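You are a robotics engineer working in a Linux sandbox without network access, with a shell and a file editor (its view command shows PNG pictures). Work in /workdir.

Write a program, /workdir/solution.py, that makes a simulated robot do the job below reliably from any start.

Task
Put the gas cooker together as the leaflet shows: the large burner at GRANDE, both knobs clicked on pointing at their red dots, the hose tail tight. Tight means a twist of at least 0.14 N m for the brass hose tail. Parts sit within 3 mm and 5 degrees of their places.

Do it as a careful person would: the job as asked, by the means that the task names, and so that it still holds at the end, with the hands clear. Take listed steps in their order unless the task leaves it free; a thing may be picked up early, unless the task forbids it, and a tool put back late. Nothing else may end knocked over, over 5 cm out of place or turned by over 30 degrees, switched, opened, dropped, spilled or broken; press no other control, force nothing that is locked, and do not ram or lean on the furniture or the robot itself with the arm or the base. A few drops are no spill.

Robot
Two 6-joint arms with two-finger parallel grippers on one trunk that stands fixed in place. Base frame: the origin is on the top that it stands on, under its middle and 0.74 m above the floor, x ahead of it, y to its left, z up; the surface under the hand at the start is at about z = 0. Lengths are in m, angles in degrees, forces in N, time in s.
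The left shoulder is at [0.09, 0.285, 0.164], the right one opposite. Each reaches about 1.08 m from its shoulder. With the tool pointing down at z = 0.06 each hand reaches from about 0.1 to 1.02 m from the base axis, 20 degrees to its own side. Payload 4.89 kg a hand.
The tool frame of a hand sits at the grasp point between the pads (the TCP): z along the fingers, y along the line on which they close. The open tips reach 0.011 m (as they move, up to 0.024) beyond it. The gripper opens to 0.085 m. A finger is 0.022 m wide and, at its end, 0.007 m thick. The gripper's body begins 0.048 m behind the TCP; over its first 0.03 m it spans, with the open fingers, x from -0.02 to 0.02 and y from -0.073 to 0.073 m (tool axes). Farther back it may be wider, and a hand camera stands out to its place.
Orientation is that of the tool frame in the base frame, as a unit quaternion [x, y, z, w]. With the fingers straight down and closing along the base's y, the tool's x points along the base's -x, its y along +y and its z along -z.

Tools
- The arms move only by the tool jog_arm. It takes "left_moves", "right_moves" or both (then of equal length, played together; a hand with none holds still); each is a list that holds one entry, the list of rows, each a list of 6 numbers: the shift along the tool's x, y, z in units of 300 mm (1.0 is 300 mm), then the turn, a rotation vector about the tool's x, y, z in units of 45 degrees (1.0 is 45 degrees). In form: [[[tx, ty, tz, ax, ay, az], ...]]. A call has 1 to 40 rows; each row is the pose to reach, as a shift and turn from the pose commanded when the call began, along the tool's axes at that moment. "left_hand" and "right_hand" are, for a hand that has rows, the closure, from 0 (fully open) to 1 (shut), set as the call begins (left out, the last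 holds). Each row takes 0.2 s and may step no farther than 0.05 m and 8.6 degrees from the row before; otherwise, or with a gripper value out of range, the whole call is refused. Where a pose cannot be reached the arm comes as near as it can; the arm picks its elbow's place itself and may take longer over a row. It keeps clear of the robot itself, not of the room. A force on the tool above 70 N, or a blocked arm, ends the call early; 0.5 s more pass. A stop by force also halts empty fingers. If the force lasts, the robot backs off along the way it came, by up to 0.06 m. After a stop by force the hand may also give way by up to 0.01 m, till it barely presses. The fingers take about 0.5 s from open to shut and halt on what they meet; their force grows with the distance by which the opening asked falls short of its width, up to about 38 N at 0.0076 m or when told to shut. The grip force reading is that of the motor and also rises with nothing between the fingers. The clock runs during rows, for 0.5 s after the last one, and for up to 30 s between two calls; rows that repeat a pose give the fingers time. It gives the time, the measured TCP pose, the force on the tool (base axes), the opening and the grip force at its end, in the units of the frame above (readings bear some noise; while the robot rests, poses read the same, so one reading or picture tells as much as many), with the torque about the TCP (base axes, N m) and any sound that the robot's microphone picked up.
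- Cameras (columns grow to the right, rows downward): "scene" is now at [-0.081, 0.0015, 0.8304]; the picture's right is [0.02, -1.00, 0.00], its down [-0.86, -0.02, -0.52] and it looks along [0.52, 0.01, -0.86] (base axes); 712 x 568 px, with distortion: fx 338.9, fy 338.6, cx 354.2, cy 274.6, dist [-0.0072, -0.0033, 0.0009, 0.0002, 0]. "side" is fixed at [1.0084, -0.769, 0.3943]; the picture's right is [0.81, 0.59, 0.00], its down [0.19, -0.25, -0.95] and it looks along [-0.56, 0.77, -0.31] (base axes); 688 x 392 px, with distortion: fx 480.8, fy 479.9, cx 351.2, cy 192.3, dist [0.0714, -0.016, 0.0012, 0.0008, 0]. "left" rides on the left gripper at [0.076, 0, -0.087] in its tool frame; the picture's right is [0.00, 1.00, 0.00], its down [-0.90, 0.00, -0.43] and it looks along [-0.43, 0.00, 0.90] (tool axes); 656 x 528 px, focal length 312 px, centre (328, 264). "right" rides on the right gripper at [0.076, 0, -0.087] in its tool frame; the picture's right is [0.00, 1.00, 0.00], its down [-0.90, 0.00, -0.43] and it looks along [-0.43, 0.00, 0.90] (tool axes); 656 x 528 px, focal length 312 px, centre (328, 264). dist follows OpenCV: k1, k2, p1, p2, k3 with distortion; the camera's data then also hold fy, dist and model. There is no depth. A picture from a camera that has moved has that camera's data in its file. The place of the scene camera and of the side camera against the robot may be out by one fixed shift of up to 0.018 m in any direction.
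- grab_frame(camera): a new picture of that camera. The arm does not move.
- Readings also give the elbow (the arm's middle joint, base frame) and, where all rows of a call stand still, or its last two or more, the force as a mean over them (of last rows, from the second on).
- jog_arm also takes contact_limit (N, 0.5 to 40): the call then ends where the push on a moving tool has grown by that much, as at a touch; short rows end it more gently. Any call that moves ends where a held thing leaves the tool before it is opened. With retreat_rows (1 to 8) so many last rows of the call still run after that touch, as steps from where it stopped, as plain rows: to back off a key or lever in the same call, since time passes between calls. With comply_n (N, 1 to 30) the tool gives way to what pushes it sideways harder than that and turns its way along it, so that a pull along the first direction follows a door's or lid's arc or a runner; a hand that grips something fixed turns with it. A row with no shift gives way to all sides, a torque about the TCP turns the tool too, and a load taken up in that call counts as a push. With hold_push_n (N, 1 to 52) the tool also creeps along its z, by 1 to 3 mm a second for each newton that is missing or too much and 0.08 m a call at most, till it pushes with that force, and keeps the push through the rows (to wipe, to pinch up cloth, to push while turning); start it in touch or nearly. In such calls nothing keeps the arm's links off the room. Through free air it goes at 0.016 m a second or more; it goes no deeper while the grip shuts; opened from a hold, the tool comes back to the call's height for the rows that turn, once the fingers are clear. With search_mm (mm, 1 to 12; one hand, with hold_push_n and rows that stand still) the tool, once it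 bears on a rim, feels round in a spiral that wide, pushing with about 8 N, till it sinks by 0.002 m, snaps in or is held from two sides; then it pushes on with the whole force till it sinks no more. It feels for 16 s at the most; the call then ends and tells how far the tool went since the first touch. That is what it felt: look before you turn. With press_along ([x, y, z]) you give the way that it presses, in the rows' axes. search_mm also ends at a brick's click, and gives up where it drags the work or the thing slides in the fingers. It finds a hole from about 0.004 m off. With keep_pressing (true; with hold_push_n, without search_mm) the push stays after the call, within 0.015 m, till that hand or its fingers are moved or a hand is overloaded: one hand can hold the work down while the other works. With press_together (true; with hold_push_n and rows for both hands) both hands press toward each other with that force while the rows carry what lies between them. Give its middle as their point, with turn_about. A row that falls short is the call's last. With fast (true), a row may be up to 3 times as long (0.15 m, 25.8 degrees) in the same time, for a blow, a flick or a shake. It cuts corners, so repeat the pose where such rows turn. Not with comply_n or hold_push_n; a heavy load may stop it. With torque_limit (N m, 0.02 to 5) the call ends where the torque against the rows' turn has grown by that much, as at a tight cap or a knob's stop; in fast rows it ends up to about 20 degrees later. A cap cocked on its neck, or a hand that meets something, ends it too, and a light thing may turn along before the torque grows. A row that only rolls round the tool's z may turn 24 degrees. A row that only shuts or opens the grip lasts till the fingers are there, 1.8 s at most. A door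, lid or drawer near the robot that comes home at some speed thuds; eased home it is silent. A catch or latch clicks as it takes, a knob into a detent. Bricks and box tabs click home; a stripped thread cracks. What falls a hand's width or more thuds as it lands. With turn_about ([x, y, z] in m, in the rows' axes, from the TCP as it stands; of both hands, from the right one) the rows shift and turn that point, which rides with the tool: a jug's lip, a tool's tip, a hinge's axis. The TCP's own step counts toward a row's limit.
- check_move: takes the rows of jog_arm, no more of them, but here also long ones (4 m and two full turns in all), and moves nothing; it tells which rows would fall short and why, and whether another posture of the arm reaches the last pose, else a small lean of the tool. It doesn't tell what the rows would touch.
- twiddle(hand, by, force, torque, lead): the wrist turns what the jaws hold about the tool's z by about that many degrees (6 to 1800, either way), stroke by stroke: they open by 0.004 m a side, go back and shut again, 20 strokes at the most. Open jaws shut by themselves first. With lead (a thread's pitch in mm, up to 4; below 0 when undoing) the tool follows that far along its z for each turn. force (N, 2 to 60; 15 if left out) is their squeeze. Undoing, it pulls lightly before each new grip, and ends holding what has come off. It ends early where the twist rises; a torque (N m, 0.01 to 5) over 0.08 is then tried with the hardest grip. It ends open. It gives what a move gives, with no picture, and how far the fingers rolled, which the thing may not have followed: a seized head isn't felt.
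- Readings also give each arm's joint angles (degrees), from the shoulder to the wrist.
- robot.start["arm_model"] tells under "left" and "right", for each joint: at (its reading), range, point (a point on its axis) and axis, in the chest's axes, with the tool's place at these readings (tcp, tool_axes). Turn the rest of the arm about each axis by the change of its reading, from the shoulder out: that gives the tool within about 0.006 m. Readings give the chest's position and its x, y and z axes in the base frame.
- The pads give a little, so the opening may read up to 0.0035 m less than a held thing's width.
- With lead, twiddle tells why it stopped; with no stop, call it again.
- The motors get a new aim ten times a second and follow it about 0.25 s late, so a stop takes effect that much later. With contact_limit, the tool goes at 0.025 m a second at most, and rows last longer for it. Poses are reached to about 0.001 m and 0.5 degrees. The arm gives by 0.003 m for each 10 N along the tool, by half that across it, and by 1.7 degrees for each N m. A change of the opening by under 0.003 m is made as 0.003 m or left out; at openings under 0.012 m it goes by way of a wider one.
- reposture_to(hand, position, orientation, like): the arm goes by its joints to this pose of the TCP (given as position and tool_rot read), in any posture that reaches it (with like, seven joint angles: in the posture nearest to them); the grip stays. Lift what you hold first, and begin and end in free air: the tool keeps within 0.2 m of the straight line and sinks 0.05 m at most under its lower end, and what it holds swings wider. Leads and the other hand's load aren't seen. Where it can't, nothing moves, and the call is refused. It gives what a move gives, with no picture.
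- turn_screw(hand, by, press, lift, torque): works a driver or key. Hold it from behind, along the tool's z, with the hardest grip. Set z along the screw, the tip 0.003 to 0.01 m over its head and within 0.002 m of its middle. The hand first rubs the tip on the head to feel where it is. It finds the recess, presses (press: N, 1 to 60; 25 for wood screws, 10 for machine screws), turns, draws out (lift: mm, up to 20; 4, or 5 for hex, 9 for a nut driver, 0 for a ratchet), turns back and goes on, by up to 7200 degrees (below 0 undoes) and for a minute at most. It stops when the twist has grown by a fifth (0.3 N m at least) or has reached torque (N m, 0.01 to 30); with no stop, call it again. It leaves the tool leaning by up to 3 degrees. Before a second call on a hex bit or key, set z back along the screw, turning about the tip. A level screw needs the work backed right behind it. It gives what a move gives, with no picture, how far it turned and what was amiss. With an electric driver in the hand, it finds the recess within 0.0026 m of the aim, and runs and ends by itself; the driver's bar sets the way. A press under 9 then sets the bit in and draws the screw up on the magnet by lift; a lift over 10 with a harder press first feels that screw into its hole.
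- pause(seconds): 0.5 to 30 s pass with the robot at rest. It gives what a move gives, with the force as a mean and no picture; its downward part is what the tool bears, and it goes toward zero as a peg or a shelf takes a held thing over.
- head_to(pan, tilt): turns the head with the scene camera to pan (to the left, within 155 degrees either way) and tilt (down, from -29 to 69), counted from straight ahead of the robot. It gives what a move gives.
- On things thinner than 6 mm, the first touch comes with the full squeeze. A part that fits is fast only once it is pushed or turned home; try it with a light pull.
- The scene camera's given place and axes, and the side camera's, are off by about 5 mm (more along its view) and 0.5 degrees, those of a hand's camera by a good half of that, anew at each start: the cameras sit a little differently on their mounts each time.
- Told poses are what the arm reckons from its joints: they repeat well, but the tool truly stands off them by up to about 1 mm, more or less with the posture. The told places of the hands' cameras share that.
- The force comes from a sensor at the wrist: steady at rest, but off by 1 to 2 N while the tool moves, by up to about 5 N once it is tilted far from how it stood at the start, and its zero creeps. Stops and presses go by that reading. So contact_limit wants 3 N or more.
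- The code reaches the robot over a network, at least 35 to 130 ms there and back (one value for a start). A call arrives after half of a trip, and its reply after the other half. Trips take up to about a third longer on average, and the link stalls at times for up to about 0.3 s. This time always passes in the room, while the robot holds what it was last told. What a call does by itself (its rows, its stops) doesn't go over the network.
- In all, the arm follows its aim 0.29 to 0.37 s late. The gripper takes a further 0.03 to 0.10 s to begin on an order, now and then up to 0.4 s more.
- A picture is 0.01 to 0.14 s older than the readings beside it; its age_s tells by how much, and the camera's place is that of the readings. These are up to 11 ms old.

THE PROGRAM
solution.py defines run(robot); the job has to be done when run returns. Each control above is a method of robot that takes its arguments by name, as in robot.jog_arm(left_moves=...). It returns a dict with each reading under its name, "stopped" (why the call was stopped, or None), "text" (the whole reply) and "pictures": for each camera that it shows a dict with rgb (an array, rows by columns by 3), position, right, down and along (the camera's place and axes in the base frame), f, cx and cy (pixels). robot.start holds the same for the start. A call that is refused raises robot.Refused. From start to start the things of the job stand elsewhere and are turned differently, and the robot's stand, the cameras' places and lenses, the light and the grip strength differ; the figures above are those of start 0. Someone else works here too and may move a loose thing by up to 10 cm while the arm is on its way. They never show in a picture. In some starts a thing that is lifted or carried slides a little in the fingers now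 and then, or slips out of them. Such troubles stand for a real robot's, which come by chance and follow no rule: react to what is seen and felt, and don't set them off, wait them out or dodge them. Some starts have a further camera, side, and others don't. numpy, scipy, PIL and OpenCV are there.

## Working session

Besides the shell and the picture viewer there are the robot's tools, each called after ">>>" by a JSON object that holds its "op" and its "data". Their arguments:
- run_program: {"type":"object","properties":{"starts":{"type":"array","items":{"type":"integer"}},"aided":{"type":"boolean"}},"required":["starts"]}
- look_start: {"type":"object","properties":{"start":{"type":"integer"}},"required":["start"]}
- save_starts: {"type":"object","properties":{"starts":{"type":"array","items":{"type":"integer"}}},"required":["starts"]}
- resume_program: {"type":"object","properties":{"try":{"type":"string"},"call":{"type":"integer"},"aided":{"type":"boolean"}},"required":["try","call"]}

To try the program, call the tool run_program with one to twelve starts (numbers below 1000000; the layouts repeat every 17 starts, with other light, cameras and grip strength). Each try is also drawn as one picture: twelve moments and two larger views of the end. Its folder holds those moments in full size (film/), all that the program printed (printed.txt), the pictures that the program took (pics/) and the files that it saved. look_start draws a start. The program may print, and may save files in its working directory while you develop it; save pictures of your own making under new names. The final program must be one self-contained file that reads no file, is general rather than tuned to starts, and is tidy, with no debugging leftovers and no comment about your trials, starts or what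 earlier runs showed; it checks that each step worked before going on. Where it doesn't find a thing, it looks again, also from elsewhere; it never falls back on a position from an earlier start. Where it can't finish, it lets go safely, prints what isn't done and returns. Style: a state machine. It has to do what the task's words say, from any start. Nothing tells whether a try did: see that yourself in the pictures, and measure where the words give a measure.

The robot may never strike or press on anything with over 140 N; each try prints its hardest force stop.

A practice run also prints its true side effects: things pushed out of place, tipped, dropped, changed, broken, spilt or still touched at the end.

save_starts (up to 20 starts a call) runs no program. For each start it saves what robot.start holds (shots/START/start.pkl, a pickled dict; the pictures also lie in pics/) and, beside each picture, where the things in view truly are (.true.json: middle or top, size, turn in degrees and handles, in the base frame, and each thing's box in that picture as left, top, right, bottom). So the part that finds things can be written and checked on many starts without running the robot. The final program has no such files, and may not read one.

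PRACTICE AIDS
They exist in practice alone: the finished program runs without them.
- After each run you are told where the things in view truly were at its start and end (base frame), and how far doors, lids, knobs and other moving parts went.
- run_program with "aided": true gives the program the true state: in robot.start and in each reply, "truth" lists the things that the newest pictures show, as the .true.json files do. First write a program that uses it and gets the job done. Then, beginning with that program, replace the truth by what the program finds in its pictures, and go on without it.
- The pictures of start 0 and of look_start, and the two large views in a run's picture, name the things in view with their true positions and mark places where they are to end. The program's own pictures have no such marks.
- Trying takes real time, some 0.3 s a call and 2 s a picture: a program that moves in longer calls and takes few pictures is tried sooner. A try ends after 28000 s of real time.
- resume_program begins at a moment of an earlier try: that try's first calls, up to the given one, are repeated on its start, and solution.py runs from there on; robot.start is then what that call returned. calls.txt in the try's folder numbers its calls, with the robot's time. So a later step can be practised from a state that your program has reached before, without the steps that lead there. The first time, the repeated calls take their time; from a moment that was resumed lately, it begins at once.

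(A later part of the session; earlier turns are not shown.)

```bash
cd /workdir; cat src/6_scene.py src/5_parts.py
```

```text
# ---------------------------------------------------------------- what stands where

FLAT = (10, 10, 0.01, 0.01, 0.01, 3)  # the slack of a thing that stands on the table
CLOSE = (4, 2.5, 1.5)  # the spans for fitting a thing whose pose is nearly known
STAGES = ((0, 70), (0, -25), (140, -75), (-140, -75))  # free spots on the cooker's plate
PAD_MARGIN, BODY_MARGIN, ARM_MARGIN = 4.0, 10.0, 25.0
TABLE_END, TABLE_HALF_WIDTH = 700.0, 630.0
NUDGES = np.r_[dots(0, 0, 1), dots(4, 0, 6)]


def crowding(gaps, margin):
    """A cost for the least of some gaps: 0 from the margin on, 16 at a touch."""
    return 16 * max(0.0, 1 - np.min(gaps) / margin) ** 2


class Scene:
    """The things on the table, as far as they have been found."""

    def __init__(self):
        self.cooker, self.leaflet = Thing(COOKER), Thing(LEAFLET)
        self.trays = {side: Thing(TRAY) for side in (-1, 1)}
        self.parts = [part for parts in leaflet_steps() for part in parts]
        self.mistaken = []

    def known(self):
        things = [ROOM, self.cooker, self.leaflet, *self.trays.values(), *self.parts]
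        return [thing for thing in things if thing.pose is not None]

    def missing(self):
        return [part for part in self.parts if part.pose is None]

    def middle(self):
        """The y of the table's middle."""
        trays = [tray for tray in self.trays.values() if tray.pose is not None]
        return np.mean([thing.pose[1, 3] for thing in (trays if len(trays) == 2 else [self.cooker])])

    def gaps(self, points, without=None, reach=15.0):
        """How far each point is from the nearest thing, where that is less than reach."""
        gaps = points[:, 2].copy()
        for thing in self.known():
            near = norm(points - thing.pose[:3, 3], axis=1) < thing.shape.size + reach
            if thing is not without and near.any():
                gaps[near] = np.minimum(gaps[near], thing.distance(points[near]))
        return gaps

    def places(self, middle, radius, spacing):
        """Where a loose part could stand near a point: on the table, in a tray or on the cooker."""
        places = grid((middle[0] - radius, middle[0] + radius), (middle[1] - radius, middle[1] + radius), [3], spacing)
        places = places[norm(places[:, :2] - middle[:2], axis=1) <= radius]
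        bounds = np.maximum((TABLE_END, TABLE_HALF_WIDTH - 25), np.abs(middle[:2] - (0, self.middle())))
        places = places[(np.abs(places[:, :2] - (0, self.middle())) < bounds).all(1)]
        on_plate = (np.abs(carried(inv(self.cooker.pose), places)[:, :2]) < (180, 110)).all(1)
        places[on_plate, 2] = PLATE_TOP + 1
        return places

    def seat_of(self, part):
        return self.cooker.pose @ part.target

    def misfit(self, part):
        """How far a part is off its place: sideways, in height, in tilt and in turn."""
        off = inv(self.cooker.pose @ part.target) @ part.pose
        twist = wrapped(yaw_of(off), part.shape.period) if part.shape.period else 0.0
        return np.array([norm(off[:2, 3]), off[2, 3], tilt_of(off), twist])

    def free_stage(self, part):
        """The nearest spot on the cooker's plate with room for a part."""
        def awkwardness(stage):
            spot = self.cooker.pose @ stage
            rooms = [apart(spot, other.pose) - other.shape.size for other in self.parts
                     if other is not part and other.pose is not None]
            return max(0, 70 - min(rooms)) + abs(spot[1, 3]) / 30 + abs(spot[0, 3] - 480) / 30

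        return min((shift(*spot, PLATE_TOP) for spot in STAGES), key=awkwardness)

    def free_spots(self, part):
        """Level spots with room for a part to be laid down and to topple, the nearest and roomiest first."""
        radius, middle = part.shape.size + 15, self.middle()
        trays = [tray for tray in self.trays.values() if tray.pose is not None]
        spots = self.places(np.array([460.0, middle]), TABLE_HALF_WIDTH, 20)
        margins = np.c_[spots[:, 0] - 110, TABLE_END - spots[:, 0], TABLE_HALF_WIDTH - np.abs(spots[:, 1] - middle)]
        spots = spots[margins.min(1) > radius + 35]
        around = spots[:, None] + np.r_[dots(70, 25, 12), dots(120, 35, 16)]
        cramped = (self.gaps(around.reshape(-1, 3), part) < 15).reshape(len(spots), -1).mean(1)
        costs = norm(spots - part.middle, axis=1) + 600 * cramped + sum(400 * (tray.distance(spots) < 0) for tray in trays)
        room, free = grid((-radius, radius), (-radius, radius), [8], 6), []
        for spot in spots[costs.argsort()]:
            if len(free) < 8 and all(norm(spot - other) > 80 for other in free):
                gaps = self.gaps(spot + room[norm(room, axis=1) < radius], part)
                free += [spot + (0, 0, 8 - gaps.min())] if 4 < gaps.min() and np.ptp(gaps) < 2 else []
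        return free

    def in_the_way(self, slide):
        """The things that the leaflet would meet if it slid so far along y."""
        rim = carried(self.leaflet.pose, np.vstack([frame((-193, 0), (-210, 210), z, 8)[:, :3] for z in (2, 9)]))
        swept = np.vstack([rim + (0, y, 0) for y in np.linspace(0, slide, int(abs(slide) / 10) + 2)])
        return [thing for thing in self.known() if thing is not self.leaflet
                and thing.distance(swept).min() < min(thing.distance(rim).min() - 1, 22 if isinstance(thing, Part) else 4)]

    # -- finding things in pictures

    def find_cooker(self, view):
        if view.camera.white is None:
            plate = view.pixels(carried(inv(view.pose), grid((400, 600), (-200, 200), [PLATE_TOP], 8)))
            colours = sampled(view.image, plate[None])[0]
            view.camera.white = np.median(colours[colours[:, 2] >= np.percentile(colours[:, 2], 65)], axis=0)
        found = scan(COOKER, [view], grid((320, 700), (-320, 320), [0], 8), attitudes(COOKER, 0.4), 8)
        guesses = [Thing(COOKER, pose @ turn(z=flip)) for pose in found for flip in (0, 180)]
        score, best = best_fit(guesses, [view], FLAT, self.fitted(), (10, 6, 3))
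        if score > 0.3:
            self.move_cooker(best.pose)
        return score > 0.3

    def fitted(self):
        return [part for part in self.parts if part.fitted]

    def move_cooker(self, pose):
        for part in self.fitted():
            part.pose = pose @ inv(self.cooker.pose) @ part.pose
        self.cooker.pose = pose

    def follow_cooker(self, views):
        """Brings the cooker's pose up to date from close pictures. Tells whether it is still about there."""
        others = [thing for thing in self.known() if thing is not self.cooker]
        if sum(len(view.edges_seen(self.cooker, others)) for view in views) < 1.5 * FEWEST_EDGES:
            return True
        score, cooker = best_fit([Thing(COOKER, self.cooker.pose)], views, (1.5, 1.5, 0.01, 0.01, 0.01, 0.2), others, CLOSE)
        if score > 0.25:
            self.move_cooker(cooker.pose)
        return score > 0.25

    def sits(self, part, views, limits=(2.2, 2.2, 3.5, 3.5)):
        """Measures a part at its place. Tells whether it is there, within the limits of each misfit."""
        others = [thing for thing in self.known() if thing is not part]
        seat = self.seat_of(part)
        guesses = [Thing(part.shape, pose) for pose in (part.pose, seat @ turn(z=yaw_of(inv(seat) @ part.pose)))]
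        score, best = best_fit(guesses, views, (1.5, 1.5, 1.5, 3, 3, 3 if part.shape.period else 0.01), others, CLOSE)
        if score > 0.25:
            part.pose = best.pose
        leeway = (2, 0, 0, 0) if part.shape in (KNOB, TAIL) else 0
        return score > 0.25 and (np.abs(self.misfit(part)) < np.add(limits, leeway)).all()

    def find_fixture(self, thing, view, places, turns, least_score):
        """Finds the leaflet or a tray; one that the picture doesn't show well is left as it was."""
        guesses = [Thing(thing.shape, pose) for pose in scan(thing.shape, [view], places, turns, 6)]
        score, best = best_fit(guesses, [view], (10, 10, 3, 0.3, 0.3, 3), [self.cooker], (8, 5, 3, 1.5))
        if score > least_score:
            thing.pose = shift(*best.pose[:2, 3]) @ turn(z=yaw_of(best.pose))
        return score > least_score

    def find_leaflet(self, view):
        turns = [turn(z=yaw) for yaw in range(-36, 37, 3)]
        return self.find_fixture(self.leaflet, view, grid((160, 420), (-220, 220), [0], 6), turns, 0.6)

    def find_tray(self, side, view):
        places = grid((330, 640), sorted((120 * side, 600 * side)), [0], 6)
        self.find_fixture(self.trays[side], view, places, attitudes(TRAY, 0.6), 0.4)

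    def is_taken(self, thing, by_other_than=None):
        """Whether a sighting is really something else that is known to be there."""
        others = [(part.shape, part.middle) for part in self.parts if part.pose is not None and part is not by_other_than]
        others += [(shape, place) for shape, place in self.mistaken if shape is thing.shape]
        buried = self.cooker.distance(thing.middle[None])[0] < -1
        return buried or any(norm(thing.middle - place) < 0.6 * min(shape.size, thing.shape.size, 30) + 8
                             for shape, place in others)

    def sightings(self, shape, view, places, turns, spacing, count):
        """Likely poses of a shape in one picture, with their scores."""
        others = [thing for thing in self.known() if thing.shape is not shape]
        slack = (3, 3, 2, 3, 3, 8 if shape.period else 0.01)
        return [best_fit([Thing(shape, shift(*nudge) @ pose) for nudge in NUDGES], [view], slack, others, (3, 1.5))
                for pose in scan(shape, [view], places, turns, spacing, count)]

    def taker_of(self, thing):
        """The missing part that a sighting could be, if any; an empty socket looks much like one."""
        points = carried(shift(z=3) @ thing.pose, thing.shape.hull)
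        in_socket = ((self.cooker.distance(points) < -1.5) & (points[:, 2] > PLATE_TOP)).any()
        takers = [part for part in self.missing() if part.shape is thing.shape]
        return takers[0] if takers and not (in_socket or self.is_taken(thing)) else None

    def find_missing(self, view, middle, radius, least_score):
        """Takes note of the missing parts that a picture shows clearly. Gives the doubtful sightings, the best first."""
        places, doubts = self.places(middle, radius, 3), []
        sightings = [sighting for shape in {part.shape for part in self.missing()}
                     for sighting in self.sightings(shape, view, places, attitudes(shape), 3, 4)]
        for score, thing in sorted(sightings, key=lambda sighting: -sighting[0]):
            part = self.taker_of(thing)
            if part and score > least_score:
                part.pose = thing.pose
            elif part and score > 0.6 * least_score:
                doubts.append(thing)
        return doubts

    def sort_pairs(self):
        """Gives each burner the dish, support and knob that were laid out with its head."""
        large = [part.pose for part in self.parts if part.pose is not None and part.shape in (HEAD[GRANDE], RING[GRANDE])]
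        for shape in {DISH, SUPPORT, KNOB} - {part.shape for part in self.missing()}:
            pair = sorted((part for part in self.parts if part.shape is shape), key=lambda part: part.side)
            poses = sorted((part.pose for part in pair), key=lambda pose: sum(apart(pose, other) for other in large))
            for part, pose in zip(pair, poses):
                part.pose = pose

    def sight(self, part, view):
        """Finds a part in a close picture: where it was, else round about. Tells whether it is there."""
        part.views.append(view)
        if part.tumbled:
            part.pose = self.likeliest(part, [part], part.views[-5:]).pose
            return self.belief(part, [view], part) > 0.25 * part.shape.size
        x, y, z = part.pose[:3, 3]
        near = grid((x - 9, x + 9), (y - 9, y + 9), [z], 1), [shift(-x, -y, -z) @ part.pose], 1, 1
        wide = self.places(np.array([x, y]), 140, 2), attitudes(part.shape, 1.5), 2, 3
        for search in (near, wide):
            for score, thing in sorted(self.sightings(part.shape, view, *search), key=lambda sighting: -sighting[0]):
                if score > 0.4 and (search is near or not self.is_taken(thing, part)):
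                    part.pose = thing.pose
                    return True
        return False

    def belief(self, thing, views, without):
        """The evidence for a pose, made less where the thing would reach into others."""
        sunk = min(self.gaps(carried(thing.pose, thing.shape.hull), without).min() + 2, 0)
        return evidence(thing, views, [other for other in self.known() if other is not without]) / (1 + (sunk / 4) ** 2)

    def likeliest(self, part, guesses, views):
        """Fits guesses at a part's pose closely, and each of them upside down. Gives the best one."""
        others = [thing for thing in self.known() if thing is not part]
        x, y, z = part.shape.hull.T
        flip = shift(z=2 * np.average(z, weights=(x * x + y * y) ** 2)) @ turn(y=180)
        fits = [polish(Thing(part.shape, guess.pose @ way), views, others)[1] for guess in guesses for way in (np.eye(4), flip)]
        return max(fits, key=lambda fit: self.belief(fit, views, part), default=None)

    def find_tumbled(self, part, views, middle, radius):
        """Finds a part near a point, in any attitude and maybe on top of others. Tells whether it is there."""
        shape, part.pose = part.shape, None
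        places = self.places(middle, radius, np.clip(shape.size / 8, 4, 7))
        rough = scan(shape, views, np.r_[places, places + (0, 0, 16)], tumbles(shape, (0, 181), 2 if shape.period else 1), 5, 4)
        near = [self.places(carried(pose, shape.middle), 8 + shape.size / 6, np.clip(shape.size / 12, 2, 5)) + (0, 0, z)
                for pose in rough for z in (0, 8, 16)]
        guesses = [Thing(shape, pose) for tilt in range(0, 180, 30) if rough
                   for pose in scan(shape, views, np.vstack(near), tumbles(shape, (tilt, tilt + 31)), 4, 3)]
        guesses += [Thing(shape, pose) for pose in rough]
        for guess in guesses:
            refine(guess, views, (5, 5, 5, 10, 10, 15 if shape.period else 0.01), self.known(), (8, 5, 3, 1.5))
        guesses = sorted((guess for guess in guesses if not self.is_taken(guess)), key=lambda guess: -self.belief(guess, views, part))
        best = self.likeliest(part, guesses[:3], views)
        if best and not self.is_taken(best) and self.belief(best, views, part) > 1.2 * shape.size:
            part.pose, part.views = best.pose, views
        return part.pose is not None

    def measure(self, part):
        """Fits a part, tilt and all, to its close pictures. Tells whether they agree."""
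        score, best = polish(part, part.views[-5:], [thing for thing in self.known() if thing is not part])
        part.pose = best.pose
        return score > (0.2 if part.tumbled else 0.35)

    def review(self, view, but):
        """Forgets where loose parts lay that the picture should show and doesn't."""
        for part in self.parts:
            others = [thing for thing in self.known() if thing is not part]
            if (part is not but and not part.fitted and part.pose is not None and apart(part.pose, but.pose) < 170
                    and len(view.edges_seen(part, others)) > 0.3 * (~part.shape.rounded).sum()
                    and best_fit([Thing(part.shape, part.pose)], [view], (3, 3, 2, 3, 3, 5), others, (6, 3, 1.5))[0] < 0.15):
                part.lose(part.middle)


# ---------------------------------------------------------------- the parts and how they are taken

LEANS = (0, 8, -8, 15, -15, 22, -22, 30, -30)
ALL_ROUND = range(0, 360, 15)


@dataclass(eq=False)
class Grip:
    pose: np.ndarray  # of the tool, in the part's frame
    width: float
    opening: float
    cost: float
    typical: bool = False  # one of the few that stand for all in rough planning
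    turning: bool = False  # only for laying the part down better


def grips(width, heights, azimuths=ALL_ROUND, offsets=((0, 0),), leans=LEANS):
    """Ways to take a part, the plainest first: the finger tips at a height, leaning about the closing line."""
    ways = []
    for height, azimuth, offset, lean, gap in itertools.product(heights, azimuths, offsets, leans, (16, 9)):
        pose = turn(z=azimuth) @ shift(*offset, height) @ DOWN @ turn(y=lean) @ shift(z=-tip_reach(width))
        cost = (lean / 10) ** 2 + 1.5 * abs(height - heights[0]) + 2 * (gap < 16)
        typical = (height, gap, azimuth % 45) == (heights[0], 16, 0) and abs(lean) in (0, 15)
        ways.append(Grip(pose, width, width + gap, cost, typical))
    return sorted(ways, key=lambda way: way.cost)


def pinches(width, height, azimuths=ALL_ROUND, offsets=((0, 0),)):
    """Where a part can be pinched from whichever side: the width there, and a pose whose y is the closing line."""
    return [(width, turn(z=azimuth) @ shift(*offset, height) @ DOWN) for azimuth in azimuths for offset in offsets]


@dataclass(eq=False)
class Part(Thing):
    name: str = ""
    side: int = CHICO
    seat: np.ndarray = None  # its place, in the cooker's frame
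    entry: float = 0.0  # how far above its place it can first touch
    grips: list = None
    pinches: list = None
    base: "Part" = None  # the part that it is set into, if that is not the cooker
    stage: np.ndarray = None  # a spot on the cooker where it is to be set down for the time being
    fitted: bool = False
    tumbled: bool = False  # it may lie in any attitude
    clue: np.ndarray = None  # where to look first, once it is lost
    attempts: int = 0
    failed_grips: list = field(default_factory=list)
    views: list = field(default_factory=list)  # the close pictures that show it as it lies now

    @property
    def target(self):
        return self.seat if self.stage is None else self.stage

    def lose(self, clue, tumbled=False):
        self.pose, self.clue, self.views = None, clue, []
        self.fitted, self.tumbled = False, self.tumbled or tumbled


def leaflet_steps():
    """The parts in the order of the leaflet, a list for each of its steps."""
    dishes, heads, rings, caps, supports, knobs = [], [], [], [], [], []
    for side, size in ((GRANDE, "large"), (CHICO, "small")):
        r = BURNER_RADIUS[side]

        def part(name, shape, place, height, *details):
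            return Part(shape, None, name.format(size), side, shift(*place[side], height), *details)

        def both_sides(radius):
            return (0, radius), (0, -radius)

        dishes.append(part("the {} burner's drip dish", DISH, SOCKET, 66, 8, grips(4.3, (5.5, 7, 8.5), offsets=both_sides(49.9)),
                           pinches(4.3, 9, offsets=both_sides(49.9)) + pinches(32, 3, offsets=both_sides(35.8))))
        heads.append(part("the {} burner head", HEAD[side], SOCKET, 67, 7, grips(2 * r, (11, 14)), pinches(2 * r, 17.5)))
        rings.append(part("the {} flame ring", RING[side], SOCKET, 84, 6, grips(2 * r, (7, 9)), pinches(2 * r, 10), heads[-1]))
        caps.append(part("the {} burner cap", CAP[side], SOCKET, 93, 6, grips(2 * r + 2, (4.5, 6, 7.5, 9)),
                         pinches(2 * r + 2, 9), rings[-1]))
        supports.append(part("the {} burner's pan support", SUPPORT, SOCKET, 66, 41,
                             grips(5, (44, 46.5), range(45, 360, 90), ((41, 0), (-41, 0))),
                             pinches(6.5, 3.5, [yaw for yaw in ALL_ROUND if yaw % 90 in (0, 15, 75)], both_sides(56.7))))
        knobs.append(part("the {} burner's knob", KNOB, SPINDLE, 68, 11.5, grips(12, (12.3,), (90, -90), leans=(0, 8, -8)),
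                          pinches(32, 3.5) + pinches(12, 16, (90, -90))))
    tail = Part(TAIL, None, "the hose tail", CHICO, shift(*INLET, 68), 10, grips(22.8, (3.5, 6), leans=(0,)), pinches(22.8, 7))
    return [dishes, heads[::-1], rings, caps[::-1], supports, knobs, [tail]]


def attitudes(shape, fineness=1):
    """The upright attitudes to try for a shape whose turn is unknown."""
    spacing = 360 if not shape.period else np.degrees(6 / shape.size) / fineness
    return [turn(z=yaw) for yaw in np.arange(0, shape.period or 1, spacing)]



def tumbles(shape, tilts, coarseness=1):
    """Attitudes of a shape between two tilts, each with its middle over the origin and its lowest point at z = 0."""
    spacing, poses = coarseness * np.clip(np.degrees(11 / shape.size), 10, 15), []
    for tilt in np.arange(*tilts, spacing):
        for x, y, _ in dots(tilt, 0, int(360 * np.sin(np.radians(tilt)) / spacing) + 1):
            for attitude in attitudes(shape, 0.5 / coarseness):
                pose = turn(x, y) @ attitude @ shift(*-shape.middle)
                poses.append(shift(z=-carried(pose, shape.hull)[:, 2].min()) @ pose)
    return poses
```

```bash
cd /workdir; cat src/3_vision.py src/4_arms.py
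```

```text
# ---------------------------------------------------------------- seeing

# Lower and upper limits of a colour's log brightness, log red / green and log blue / green,
# all against the white of the cooker.
COLOURS = {
    "white": ((-0.7, -0.12, -0.18), (0.6, 0.12, 0.22)),
    "bright": ((-0.8, -0.15, -0.2), (0.6, 0.15, 0.3)),
    "steel": ((-1.1, -0.12, -0.05), (0.4, 0.14, 0.3)),
    "black": ((-4.0, -0.7, -0.1), (-1.1, 0.25, 0.4)),
    "brass": ((-1.8, -0.1, -3.0), (0.2, 0.5, -0.7)),
    "teal": ((-1.8, -2.0, -0.1), (0.1, -0.3, 0.4)),
}
COLOUR_SOFTNESS = (0.3, 0.1, 0.15)
FEWEST_EDGES = 40
SIGHT_STEPS = np.geomspace(1.2, 330, 56)


def sampled(image, pixels, interpolation=cv2.INTER_LINEAR):
    """The image's values at an (n, m, 2) array of pixel places."""
    pixels = np.ascontiguousarray(pixels, np.float32)
    return np.concatenate([cv2.remap(image, pixels[first:first + 30000], None, interpolation,
                                     borderMode=cv2.BORDER_REPLICATE)
                           for first in range(0, len(pixels), 30000)])


def sight_lines(points, eye, steps=SIGHT_STEPS):
    """For each point a row of points on the way from it to an eye."""
    length = norm(eye - points, axis=1)[:, None]
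    return points[:, None] + (eye - points)[:, None] * np.minimum(steps / length, 1)[..., None]


def showing(thing, eye):
    """Which edges can show to an eye: none that points at it, and a rounded one only against the background."""
    shape, eye = thing.shape, carried(inv(thing.pose), eye)
    points, directions = shape.edges[:, :3], shape.edges[:, 3:]
    shown = np.abs(((eye - points) * directions).sum(1)) < 0.9 * norm(eye - points, axis=1)
    behind = sight_lines(points[shape.rounded], eye, np.array([-1.5, -3, -6, -10]))
    shown[shape.rounded] &= shape.distance(behind).min(1) > -0.3
    return shown


def features(thing, eye):
    """A few of the edges and spots that a thing turns toward an eye."""
    def facing(rows):
        return rows[thing.distance(sight_lines(rows[:, :3], eye, SIGHT_STEPS[:45:2])).min(1) > -0.3]

    edges = thing.shape.edges[showing(thing, eye)]
    spots = [(colour, facing(carried(thing.pose, points))) for colour, points in thing.shape.spots]
    return facing(moved(thing.pose, edges[::max(1, len(edges) // 110)])), [spot for spot in spots if len(spot[1])]


@dataclass
class Camera:
    """What is learnt about a hand's camera: how it sits off its told place, and how it shows white."""
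    mount: np.ndarray = field(default_factory=lambda: np.eye(4))
    white: np.ndarray = None


class View:
    """One picture of a hand's camera, with the tool's pose and the gripper's opening at that time."""

    def __init__(self, picture, camera, tool, opening):
        self.camera, self.tool = camera, tool
        self.gripper = Thing(Shape(gripper_boxes(opening)), tool)
        self.image = np.asarray(picture["rgb"], np.float32)
        self.focal, self.middle = float(picture["f"]), np.array([picture["cx"], picture["cy"]], np.float32)
        self.told = shift(*np.multiply(picture["position"], 1000))
        axes = np.transpose([picture["right"], picture["down"], picture["along"]])
        self.told[:3, :3] = Rotation.from_matrix(axes).as_matrix()
        self.maps = {}

    @property
    def pose(self):
        return self.told @ self.camera.mount

    def pixels(self, local):
        """The pixel places of points given in the camera's frame."""
        return local[..., :2] / np.maximum(local[..., 2:], 1) * self.focal + self.middle

    def across(self, local, directions):
        """The unit normals in the picture of edges given in the camera's frame."""
        along = directions[..., :2] * local[..., 2:] - local[..., :2] * directions[..., 2:]
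        return along[..., ::-1] * np.float32([-1, 1]) / (np.hypot(along[..., :1], along[..., 1:]) + 1e-6)

    def within(self, pixels):
        height, width = self.image.shape[:2]
        u, v = pixels[..., 0], pixels[..., 1]
        return (u > 4) & (u < width - 5) & (v > 4) & (v < height - 5)

    def sees(self, points, thing, others=()):
        """Which of a thing's points are in the picture, hidden neither by itself, the gripper nor others."""
        lines = sight_lines(points, self.pose[:3, 3])
        seen = self.within(self.pixels(carried(inv(self.pose), points))) & (self.gripper.distance(lines).min(1) > 1)
        for other in {thing, *others}:
            if apart(other.pose, thing.pose) < other.shape.size + thing.shape.size + 60:
                seen &= other.distance(lines).min(1) > -0.3
        return seen

    def edges_seen(self, thing, others):
        """Those of a thing's edges, in its own frame, that the picture should show."""
        edges = thing.shape.edges[showing(thing, self.pose[:3, 3])]
        return edges[self.sees(carried(thing.pose, edges[:, :3]), thing, others)]

    def edge_map(self, blur):
        """Per pixel the doubled angle of the edge there, as a vector of length 0 (no edge) to 1."""
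        if blur not in self.maps:
            smooth = cv2.GaussianBlur(np.sqrt(self.image + 8), (0, 0), blur)
            du, dv = (cv2.Sobel(smooth, cv2.CV_32F, *order) * (blur / 8) for order in ((1, 0), (0, 1)))
            uu, vv, uv = (du * du).sum(2), (dv * dv).sum(2), (du * dv).sum(2)
            self.maps[blur] = np.dstack([uu - vv, 2 * uv]) / (uu + vv + 0.12)[..., None]
        return self.maps[blur]

    def colour_map(self, colour):
        """Per pixel how well it suits a colour, from 0 to 1."""
        if colour not in self.maps:
            ratio = np.log((self.image + 4) / (self.camera.white + 4))
            tone = np.dstack([ratio[..., 1], ratio[..., 0] - ratio[..., 1], ratio[..., 2] - ratio[..., 1]])
            off = (tone - np.clip(tone, *COLOURS[colour])) / COLOUR_SOFTNESS
            self.maps[colour] = np.exp(-(off ** 2).sum(2)).astype(np.float32)
        return self.maps[colour]

    def edge_fit(self, local, directions, blur):
        normal = self.across(local, directions)
        doubled = sampled(self.edge_map(blur), self.pixels(local))
        u, v = normal[..., 0], normal[..., 1]
        return doubled[..., 0] * (u * u - v * v) + doubled[..., 1] * 2 * u * v

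    def find_edges(self, edges, span):
        """Seeks each edge within span pixels across it. Gives its place, its normal and a weight."""
        local = moved(inv(self.pose), edges)
        expected, normal = self.pixels(local[:, :3]), self.across(local[:, :3], local[:, 3:])
        offsets = np.arange(-span - 1, span + 1.01, 0.5)
        line = expected[:, None] + normal[:, None] * offsets[:, None]
        along = (normal[:, ::-1] * (-1, 1))[:, None]
        profile = sum(sampled(self.image, line + k * along, cv2.INTER_CUBIC) for k in (-1, 0, 1)) / 3
        slope = norm(profile[:, 2:] - profile[:, :-2], axis=2)
        before, here, after, offsets = slope[:, :-2], slope[:, 1:-1], slope[:, 2:], offsets[2:-2]
        merit = ((here > before) & (here >= after)) * np.sqrt(here) * np.exp(-(offsets / span) ** 2)
        best = np.arange(len(edges)), merit.argmax(1)
        before, here, after = before[best], here[best], after[best]
        offset = offsets[best[1]] + 0.25 * (before - after) / np.minimum(before - 2 * here + after, -1e-3)
        weight = (merit[best] > 0) * np.clip((here - 4) / 16, 0, 1)
        return expected + normal * np.clip(offset, -span, span)[:, None], normal, weight


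def colour_scores(spots, view, places):
    """How well the picture's colours suit the spots, shifted to each of the places."""
    inward = inv(view.pose)
    origins = carried(inward, places).astype(np.float32)[:, None]
    score = np.zeros(len(places), np.float32)
    for colour, points in spots:
        pixels = view.pixels(origins + (points @ inward[:3, :3].T).astype(np.float32))
        score += (sampled(view.colour_map(colour), pixels) * view.within(pixels)).mean(1) / len(spots)
    return score


def edge_scores(edges, view, places, blur):
    """How well the picture shows the edges, shifted to each of the places."""
    inward = inv(view.pose)
    edges = (edges.reshape(-1, 3) @ inward[:3, :3].T).reshape(-1, 6).astype(np.float32)
    local = carried(inward, places).astype(np.float32)[:, None] + edges[:, :3]
    return (view.edge_fit(local, edges[:, 3:], blur) * view.within(view.pixels(local))).mean(1)


def grid(x, y, heights, spacing):
    axes = [np.arange(low, high + spacing / 2, spacing) for low, high in (x, y)]
    return np.stack(np.meshgrid(*axes, heights), -1).reshape(-1, 3)


def scores(shape, view, places, attitudes, spacing, count):
    """How well a picture shows a shape in each attitude at each place; edges count only where the colours suit."""
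    eye = view.pose[:3, 3] - places.mean(0)
    blur = float(np.clip(np.round(0.6 * spacing * view.focal / norm(eye)), 1, 4))
    looks = [features(Thing(shape, attitude), eye) for attitude in attitudes]
    colour = np.array([colour_scores(spots, view, places) for _, spots in looks])
    least = max(0.15, np.sort(colour, axis=None)[-min(colour.size, 6000 * count)])
    score = np.zeros_like(colour)
    for k, (edges, _) in enumerate(looks):
        kept = colour[k] >= least
        if kept.any():
            score[k, kept] = np.sqrt(colour[k, kept]) * edge_scores(edges, view, places[kept], blur)
    return score


def scan(shape, views, places, attitudes, spacing, count=1):
    """The best distinct poses of a shape among all pairs of places (so far apart) and attitudes."""
    score, poses = sum(scores(shape, view, places, attitudes, spacing, count) for view in views), []
    while len(poses) < count and score.max() > 0:
        k, n = np.unravel_index(score.argmax(), score.shape)
        poses.append(shift(*places[n]) @ attitudes[k])
        score[:, norm(places[:, :2] - places[n, :2], axis=1) < 0.6 * shape.size] = 0
    return poses


def agreement(thing, views, others):
    """How well each edge in sight shows in the pictures, and how well the thing's colours suit, from 0 to 1."""
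    fits, suits = [], [[] for _ in thing.shape.spots]
    for view in views:
        local = moved(inv(view.pose) @ thing.pose, view.edges_seen(thing, others))[None]
        fits += list(view.edge_fit(local[..., :3], local[..., 3:], 1.0)[0]) if local.size else []
        for suit, (colour, points) in zip(suits, thing.shape.spots):
            points = carried(thing.pose, points)
            pixels = view.pixels(carried(inv(view.pose), points))[None]
            suit += list(sampled(view.colour_map(colour), pixels)[0, view.sees(points, thing, others)])
    if len(fits) < min(0.15 * (~thing.shape.rounded).sum(), FEWEST_EDGES) or not any(suits):
        return np.zeros(1), 0.0
    return np.array(fits), np.mean([np.mean(suit) for suit in suits if suit]) / thing.shape.clarity


def match(thing, views, others=()):
    """How well the pictures show a thing at its pose, from 0 to about 1."""
    fits, suit = agreement(thing, views, others)
    return max(fits.mean(), 0) * suit


def evidence(thing, views, others):
    """How much in the pictures speaks for a pose: every edge that shows adds to it, however faintly."""
    fits, suit = agreement(thing, views, others)
    return (fits - 0.2).sum() * suit


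def refine(thing, views, slack, others=(), spans=(4, 2.5, 1.5), axes=None, mount_slack=None):
    """Moves a thing till its edges lie on those in the pictures.

    slack tells how far it is likely to be off, as a shift and a turn in the given axes, or else its own.
    With mount_slack, the mount of the camera that took the pictures is fitted along with it.
    """
    camera, first_pose, first_mount = views[0].camera, thing.pose, views[0].camera.mount
    scale = np.r_[slack, [] if mount_slack is None else mount_slack]
    state = np.zeros(len(scale))
    axes = first_pose if axes is None else axes
    in_axes = inv(axes) @ first_pose

    def adopt(values):
        thing.pose = axes @ step((values * scale)[:6]) @ in_axes
        if mount_slack is not None:
            camera.mount = first_mount @ step((values * scale)[6:])

    def misses(values):
        adopt(values)
        return np.concatenate([((view.pixels(carried(inv(view.pose) @ thing.pose, points)) - found) * normal).sum(1)
                               for view, points, found, normal, _ in marks])

    shown = [(view, view.edges_seen(thing, others)) for view in views]
    shown = [(view, seen) for view, seen in shown if len(seen)]
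    for span in np.repeat(spans, 2) if shown else ():
        marks = [(view, seen[:, :3], *view.find_edges(moved(thing.pose, seen), span)) for view, seen in shown]
        weight, miss = np.concatenate([mark[-1] for mark in marks]), misses(state)
        slopes = np.transpose([(misses(state + 0.01 * unit) - miss) / 0.01 for unit in np.eye(len(state))])
        change = np.zeros(len(state))
        for _ in range(4):
            trust = slopes.T * (0.5 * weight / (1 + ((miss + slopes @ change) / (0.35 * span)) ** 2))
            change = -np.linalg.solve(trust @ slopes + np.eye(len(state)), trust @ miss + state)
        state = state + change
        adopt(state)


def best_fit(guesses, views, slack, others, spans, axes=None):
    """Refines each guess at a thing's pose. Gives the best one's score, and that guess."""
    for guess in guesses:
        refine(guess, views, slack, others, spans, axes)
    return max(((match(guess, views, others), guess) for guess in guesses), key=lambda fit: fit[0], default=(0.0, None))



def polish(thing, views, others):
    """The best fit of a thing, tilt and all, round about its pose. Gives the score and the fitted thing."""
    shape, middle = thing.shape, shift(*thing.shape.middle)
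    turns = [*dots(0, 0, 1), *dots(12, 0, 6), *dots(24, 0, 10), *((0, 0, yaw) for yaw in range(30, shape.period, 30))]
    guesses = [Thing(shape, thing.pose @ middle @ turn(*vector) @ inv(middle)) for vector in turns]
    slack = (3, 3, 3, 8, 8, 8 if shape.period else 0.01)
    _, best = best_fit(guesses, views, slack, others, (4, 2.5, 1.5))
    return best_fit([best], views, slack, others, (4, 2.5, 1.5))

# ---------------------------------------------------------------- the arms

DOWN = np.diag([-1.0, 1.0, -1.0, 1.0])  # the fingers straight down, closing along y
SHOULDER = np.array([60.0, -420.0, 164.0])  # of the right arm; the left is its mirror image
UPPER_ARM, FOREARM, WRIST_SIDE, WRIST_AHEAD, WRIST_TO_TOOL = 425.0, 392.0, 134.0, 100.0, 242.0
FULL_OPENING = 85.0


def balls(start, end, radius, count):
    return np.c_[np.linspace(start, end, count), np.full(count, radius)]


def clearance(first, second):
    """The least gap between two sets of balls."""
    return (cdist(first[:, :3], second[:, :3]) - first[:, 3:] - second[:, 3]).min()


def housing_balls():
    """The drum at the foot of the upper arm, which swings forward when the arm turns outward."""
    return np.array([(62 * np.cos(angle), side, 62 * np.sin(angle), 6)
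                     for angle in np.radians(range(0, 360, 15)) for side in (142, 172, 202)])


LINK_BALLS = [
    housing_balls(),
    np.r_[balls((0, 138, 90), (0, 138, UPPER_ARM), 58, 8), balls((0, 0, UPPER_ARM), (0, 140, UPPER_ARM), 68, 3)],
    balls((0, 7, 60), (0, 7, FOREARM), 48, 8),
    np.r_[balls((0, 50, 0), (0, WRIST_SIDE, 0), 52, 3), balls((-20, WRIST_SIDE, 0), (100, WRIST_SIDE, 0), 52, 3)],
    np.r_[balls((0, 0, -270), (0, 0, -125), 46, 5), balls((50, 0, -108), (82, 0, -100), 28, 2)],
]
ELBOW_BALL, WRIST_BALL, TOOL_BALL = np.cumsum([len(link) for link in LINK_BALLS])[1:4]  # where each stretch begins


@functools.cache
def gripper_skin(opening):
    """Points on the pads, and points on the rest of the gripper."""
    boxes = gripper_boxes(opening)
    return np.vstack([box.skin(5.5) for box in boxes[:2]]), np.vstack([box.skin(16) for box in boxes[2:]])


class Trouble(Exception):
    """A step did not go as planned."""


class NoWay(Trouble):
    """A move could not be made, for want of a free way."""


class Dropped(Trouble):
    """The held part left the fingers."""


class Hand:
    """One arm with its gripper and camera.

    A posture is (pan, lift, elbow, pitch, swing, roll), as the right arm would take it.
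    """

    def __init__(self, link, name):
        self.link, self.name = link, name
        self.side = 1 if name == "left" else -1
        self.mirror = np.diag([1.0, -self.side, 1.0, 1.0])
        self.shoulder = carried(self.mirror, SHOULDER)
        self.column = balls(self.shoulder * (1, 1, 0), self.shoulder, 75, 5)
        self.camera = Camera()
        self.rest = shift(330, 250 * self.side, 600) @ DOWN
        self.barred = []  # postures at which the arm has fallen short

    @property
    def tool(self):
        pose = shift(*np.multiply(self.link.reading[self.name + "_position"], 1000))
        pose[:3, :3] = Rotation.from_quat(self.link.reading[self.name + "_tool_rot"]).as_matrix()
        return pose

    @property
    def opening(self):
        return float(np.clip(1000 * self.link.reading[self.name + "_width"], 0, FULL_OPENING))

    def posture(self, tool, spare=5.0):
        """The posture for a pose of the tool, or None where there is none with so many degrees to spare."""
        tool = self.mirror @ tool @ self.mirror
        x, y, z = tool[:3, 3] - WRIST_TO_TOOL * tool[:3, 2] - SHOULDER
        if np.hypot(x, y) < WRIST_SIDE + 10:
            return None
        pan = np.degrees(np.arctan2(y, x) - np.arcsin(WRIST_SIDE / np.hypot(x, y)))
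        pitch, swing, roll = Rotation.from_matrix((turn(z=-pan) @ tool @ DOWN)[:3, :3]).as_euler("YXZ", degrees=True)
        ahead = np.sqrt(x * x + y * y - WRIST_SIDE ** 2) - WRIST_AHEAD * np.cos(np.radians(pitch))
        up = z + WRIST_AHEAD * np.sin(np.radians(pitch))
        reach = np.hypot(ahead, up)
        if not 150 + 3 * spare < reach < min(812 - 2 * spare, 816.9) or abs(roll) > 176 - spare or abs(swing) > 75 - spare:
            return None
        elbow = np.arccos((reach ** 2 - UPPER_ARM ** 2 - FOREARM ** 2) / (2 * UPPER_ARM * FOREARM))
        lift = np.arctan2(ahead, up) - np.arctan2(FOREARM * np.sin(elbow), UPPER_ARM + FOREARM * np.cos(elbow))
        lift, elbow = np.degrees([lift, elbow])
        if not (-90 + spare < lift < 107 - spare and -61 + spare < lift + elbow - pitch < 268 - spare):
            return None
        return np.array([pan, lift, elbow, pitch, swing, roll])

    def frames(self, posture):
        """The poses of the housing, upper arm, forearm, wrist and tool, before they are mirrored."""
        pan, lift, elbow, pitch, swing, roll = posture
        housing = shift(*SHOULDER) @ turn(z=pan)
        upper = housing @ turn(y=lift)
        fore = upper @ shift(z=UPPER_ARM) @ turn(y=elbow)
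        wrist = fore @ shift(z=FOREARM) @ turn(y=pitch - lift - elbow)
        tool = wrist @ shift(WRIST_AHEAD, WRIST_SIDE) @ turn(x=swing) @ turn(z=roll) @ DOWN @ shift(z=WRIST_TO_TOOL)
        return housing, upper, fore, wrist, tool

    def tool_at(self, posture):
        return self.mirror @ self.frames(posture)[-1] @ self.mirror

    def body(self, posture):
        """Balls (place and radius) that cover the arm and the camera."""
        return np.vstack([np.c_[carried(self.mirror @ pose, link[:, :3]), link[:, 3]]
                          for pose, link in zip(self.frames(posture), LINK_BALLS)])

    def look(self):
        picture = self.link.robot.grab_frame(camera=self.name)["pictures"][self.name]
        return View(picture, self.camera, self.tool, self.opening)

    def jog(self, rows, opening=None, **options):
        """Plays rows (shift and turn from the present pose). Tells whether a touch ended them."""
        options[self.name + "_moves"] = [(np.array(rows) / [300, 300, 300, 45, 45, 45]).tolist()]
        if opening is not None:
            options[self.name + "_hand"] = float(np.clip(1 - opening / FULL_OPENING, 0, 1))
        reply = self.link.call("jog_arm", **options)
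        stopped = reply["stopped"] or ""
        if "left the tool" in stopped:
            raise Dropped(stopped)
        feeling = options.keys() & {"contact_limit", "hold_push_n", "torque_limit"}
        if "out of reach" in reply["text"]:
            raise NoWay("the arm fell short of a pose")
        if stopped and not feeling:
            raise Trouble(stopped)
        if not feeling and np.any(rows) and norm(reply[self.name + "_force"]) > 15:
            raise Trouble("the hand bears on something")
        return bool(stopped)

    def follow(self, path, opening=None, stride=45.0, **options):
        """Goes through a close series of poses in as few rows as will do. Tells whether a touch ended it."""
        done = 0
        while done < len(path):
            start, rows = self.tool, [np.zeros(6)]
            ahead = [step_between(start, pose) for pose in path[done:]]
            for row, following in zip(ahead, ahead[1:] + [None]):
                done += 1
                if following is None or norm((following - rows[-1])[:3]) > stride or norm((following - rows[-1])[3:]) > 8.2:
                    rows.append(row)
                    if len(rows) > 36 or norm(row[3:]) > 150:
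                        break
            settling = [] if options else rows[-1:]
            if self.jog(rows[1:] + settling, opening, **options):
                return True
        return False

    def straight(self, goal, opening=None, stride=45.0, **options):
        return self.follow(line(self.tool, goal, min(stride, 8)) or [goal], opening, stride, **options)

    def feel(self, goal, force):
        """Goes gently straight to a pose. Tells whether a touch has twice held it up."""
        return all(self.straight(goal, stride=4.5, contact_limit=force) and apart(self.tool, goal) > 1.5 for _ in range(2))

    def settle(self, goal, opening=None, stride=45.0, tolerance=1.2):
        """Goes straight to a pose unless it is there already, and once more if it falls short."""
        for _ in range(2):
            if norm(step_between(self.tool, goal)) > tolerance or abs((opening or self.opening) - self.opening) > 3:
                self.straight(goal, opening, stride)

    def grip(self, opening):
        self.jog(np.zeros((3, 6)), opening)

    def press(self, force, rows=5, **options):
        """Pushes straight down with a force."""
        self.jog(np.zeros((rows, 6)), hold_push_n=force, press_along=(-self.tool[2, :3]).tolist(), **options)


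class Link:
    """The robot, with its newest readings and the sounds that it has heard."""

    def __init__(self, robot):
        self.robot, self.reading, self.sounds = robot, robot.start, []

    def call(self, control, **arguments):
        try:
            self.reading = getattr(self.robot, control)(**arguments)
        except self.robot.Refused as refusal:
            raise Trouble(f"the robot refused: {refusal}") from refusal
        self.sounds += [line for line in self.reading["text"].split("\n") if line.startswith("heard")]
        return self.reading
```

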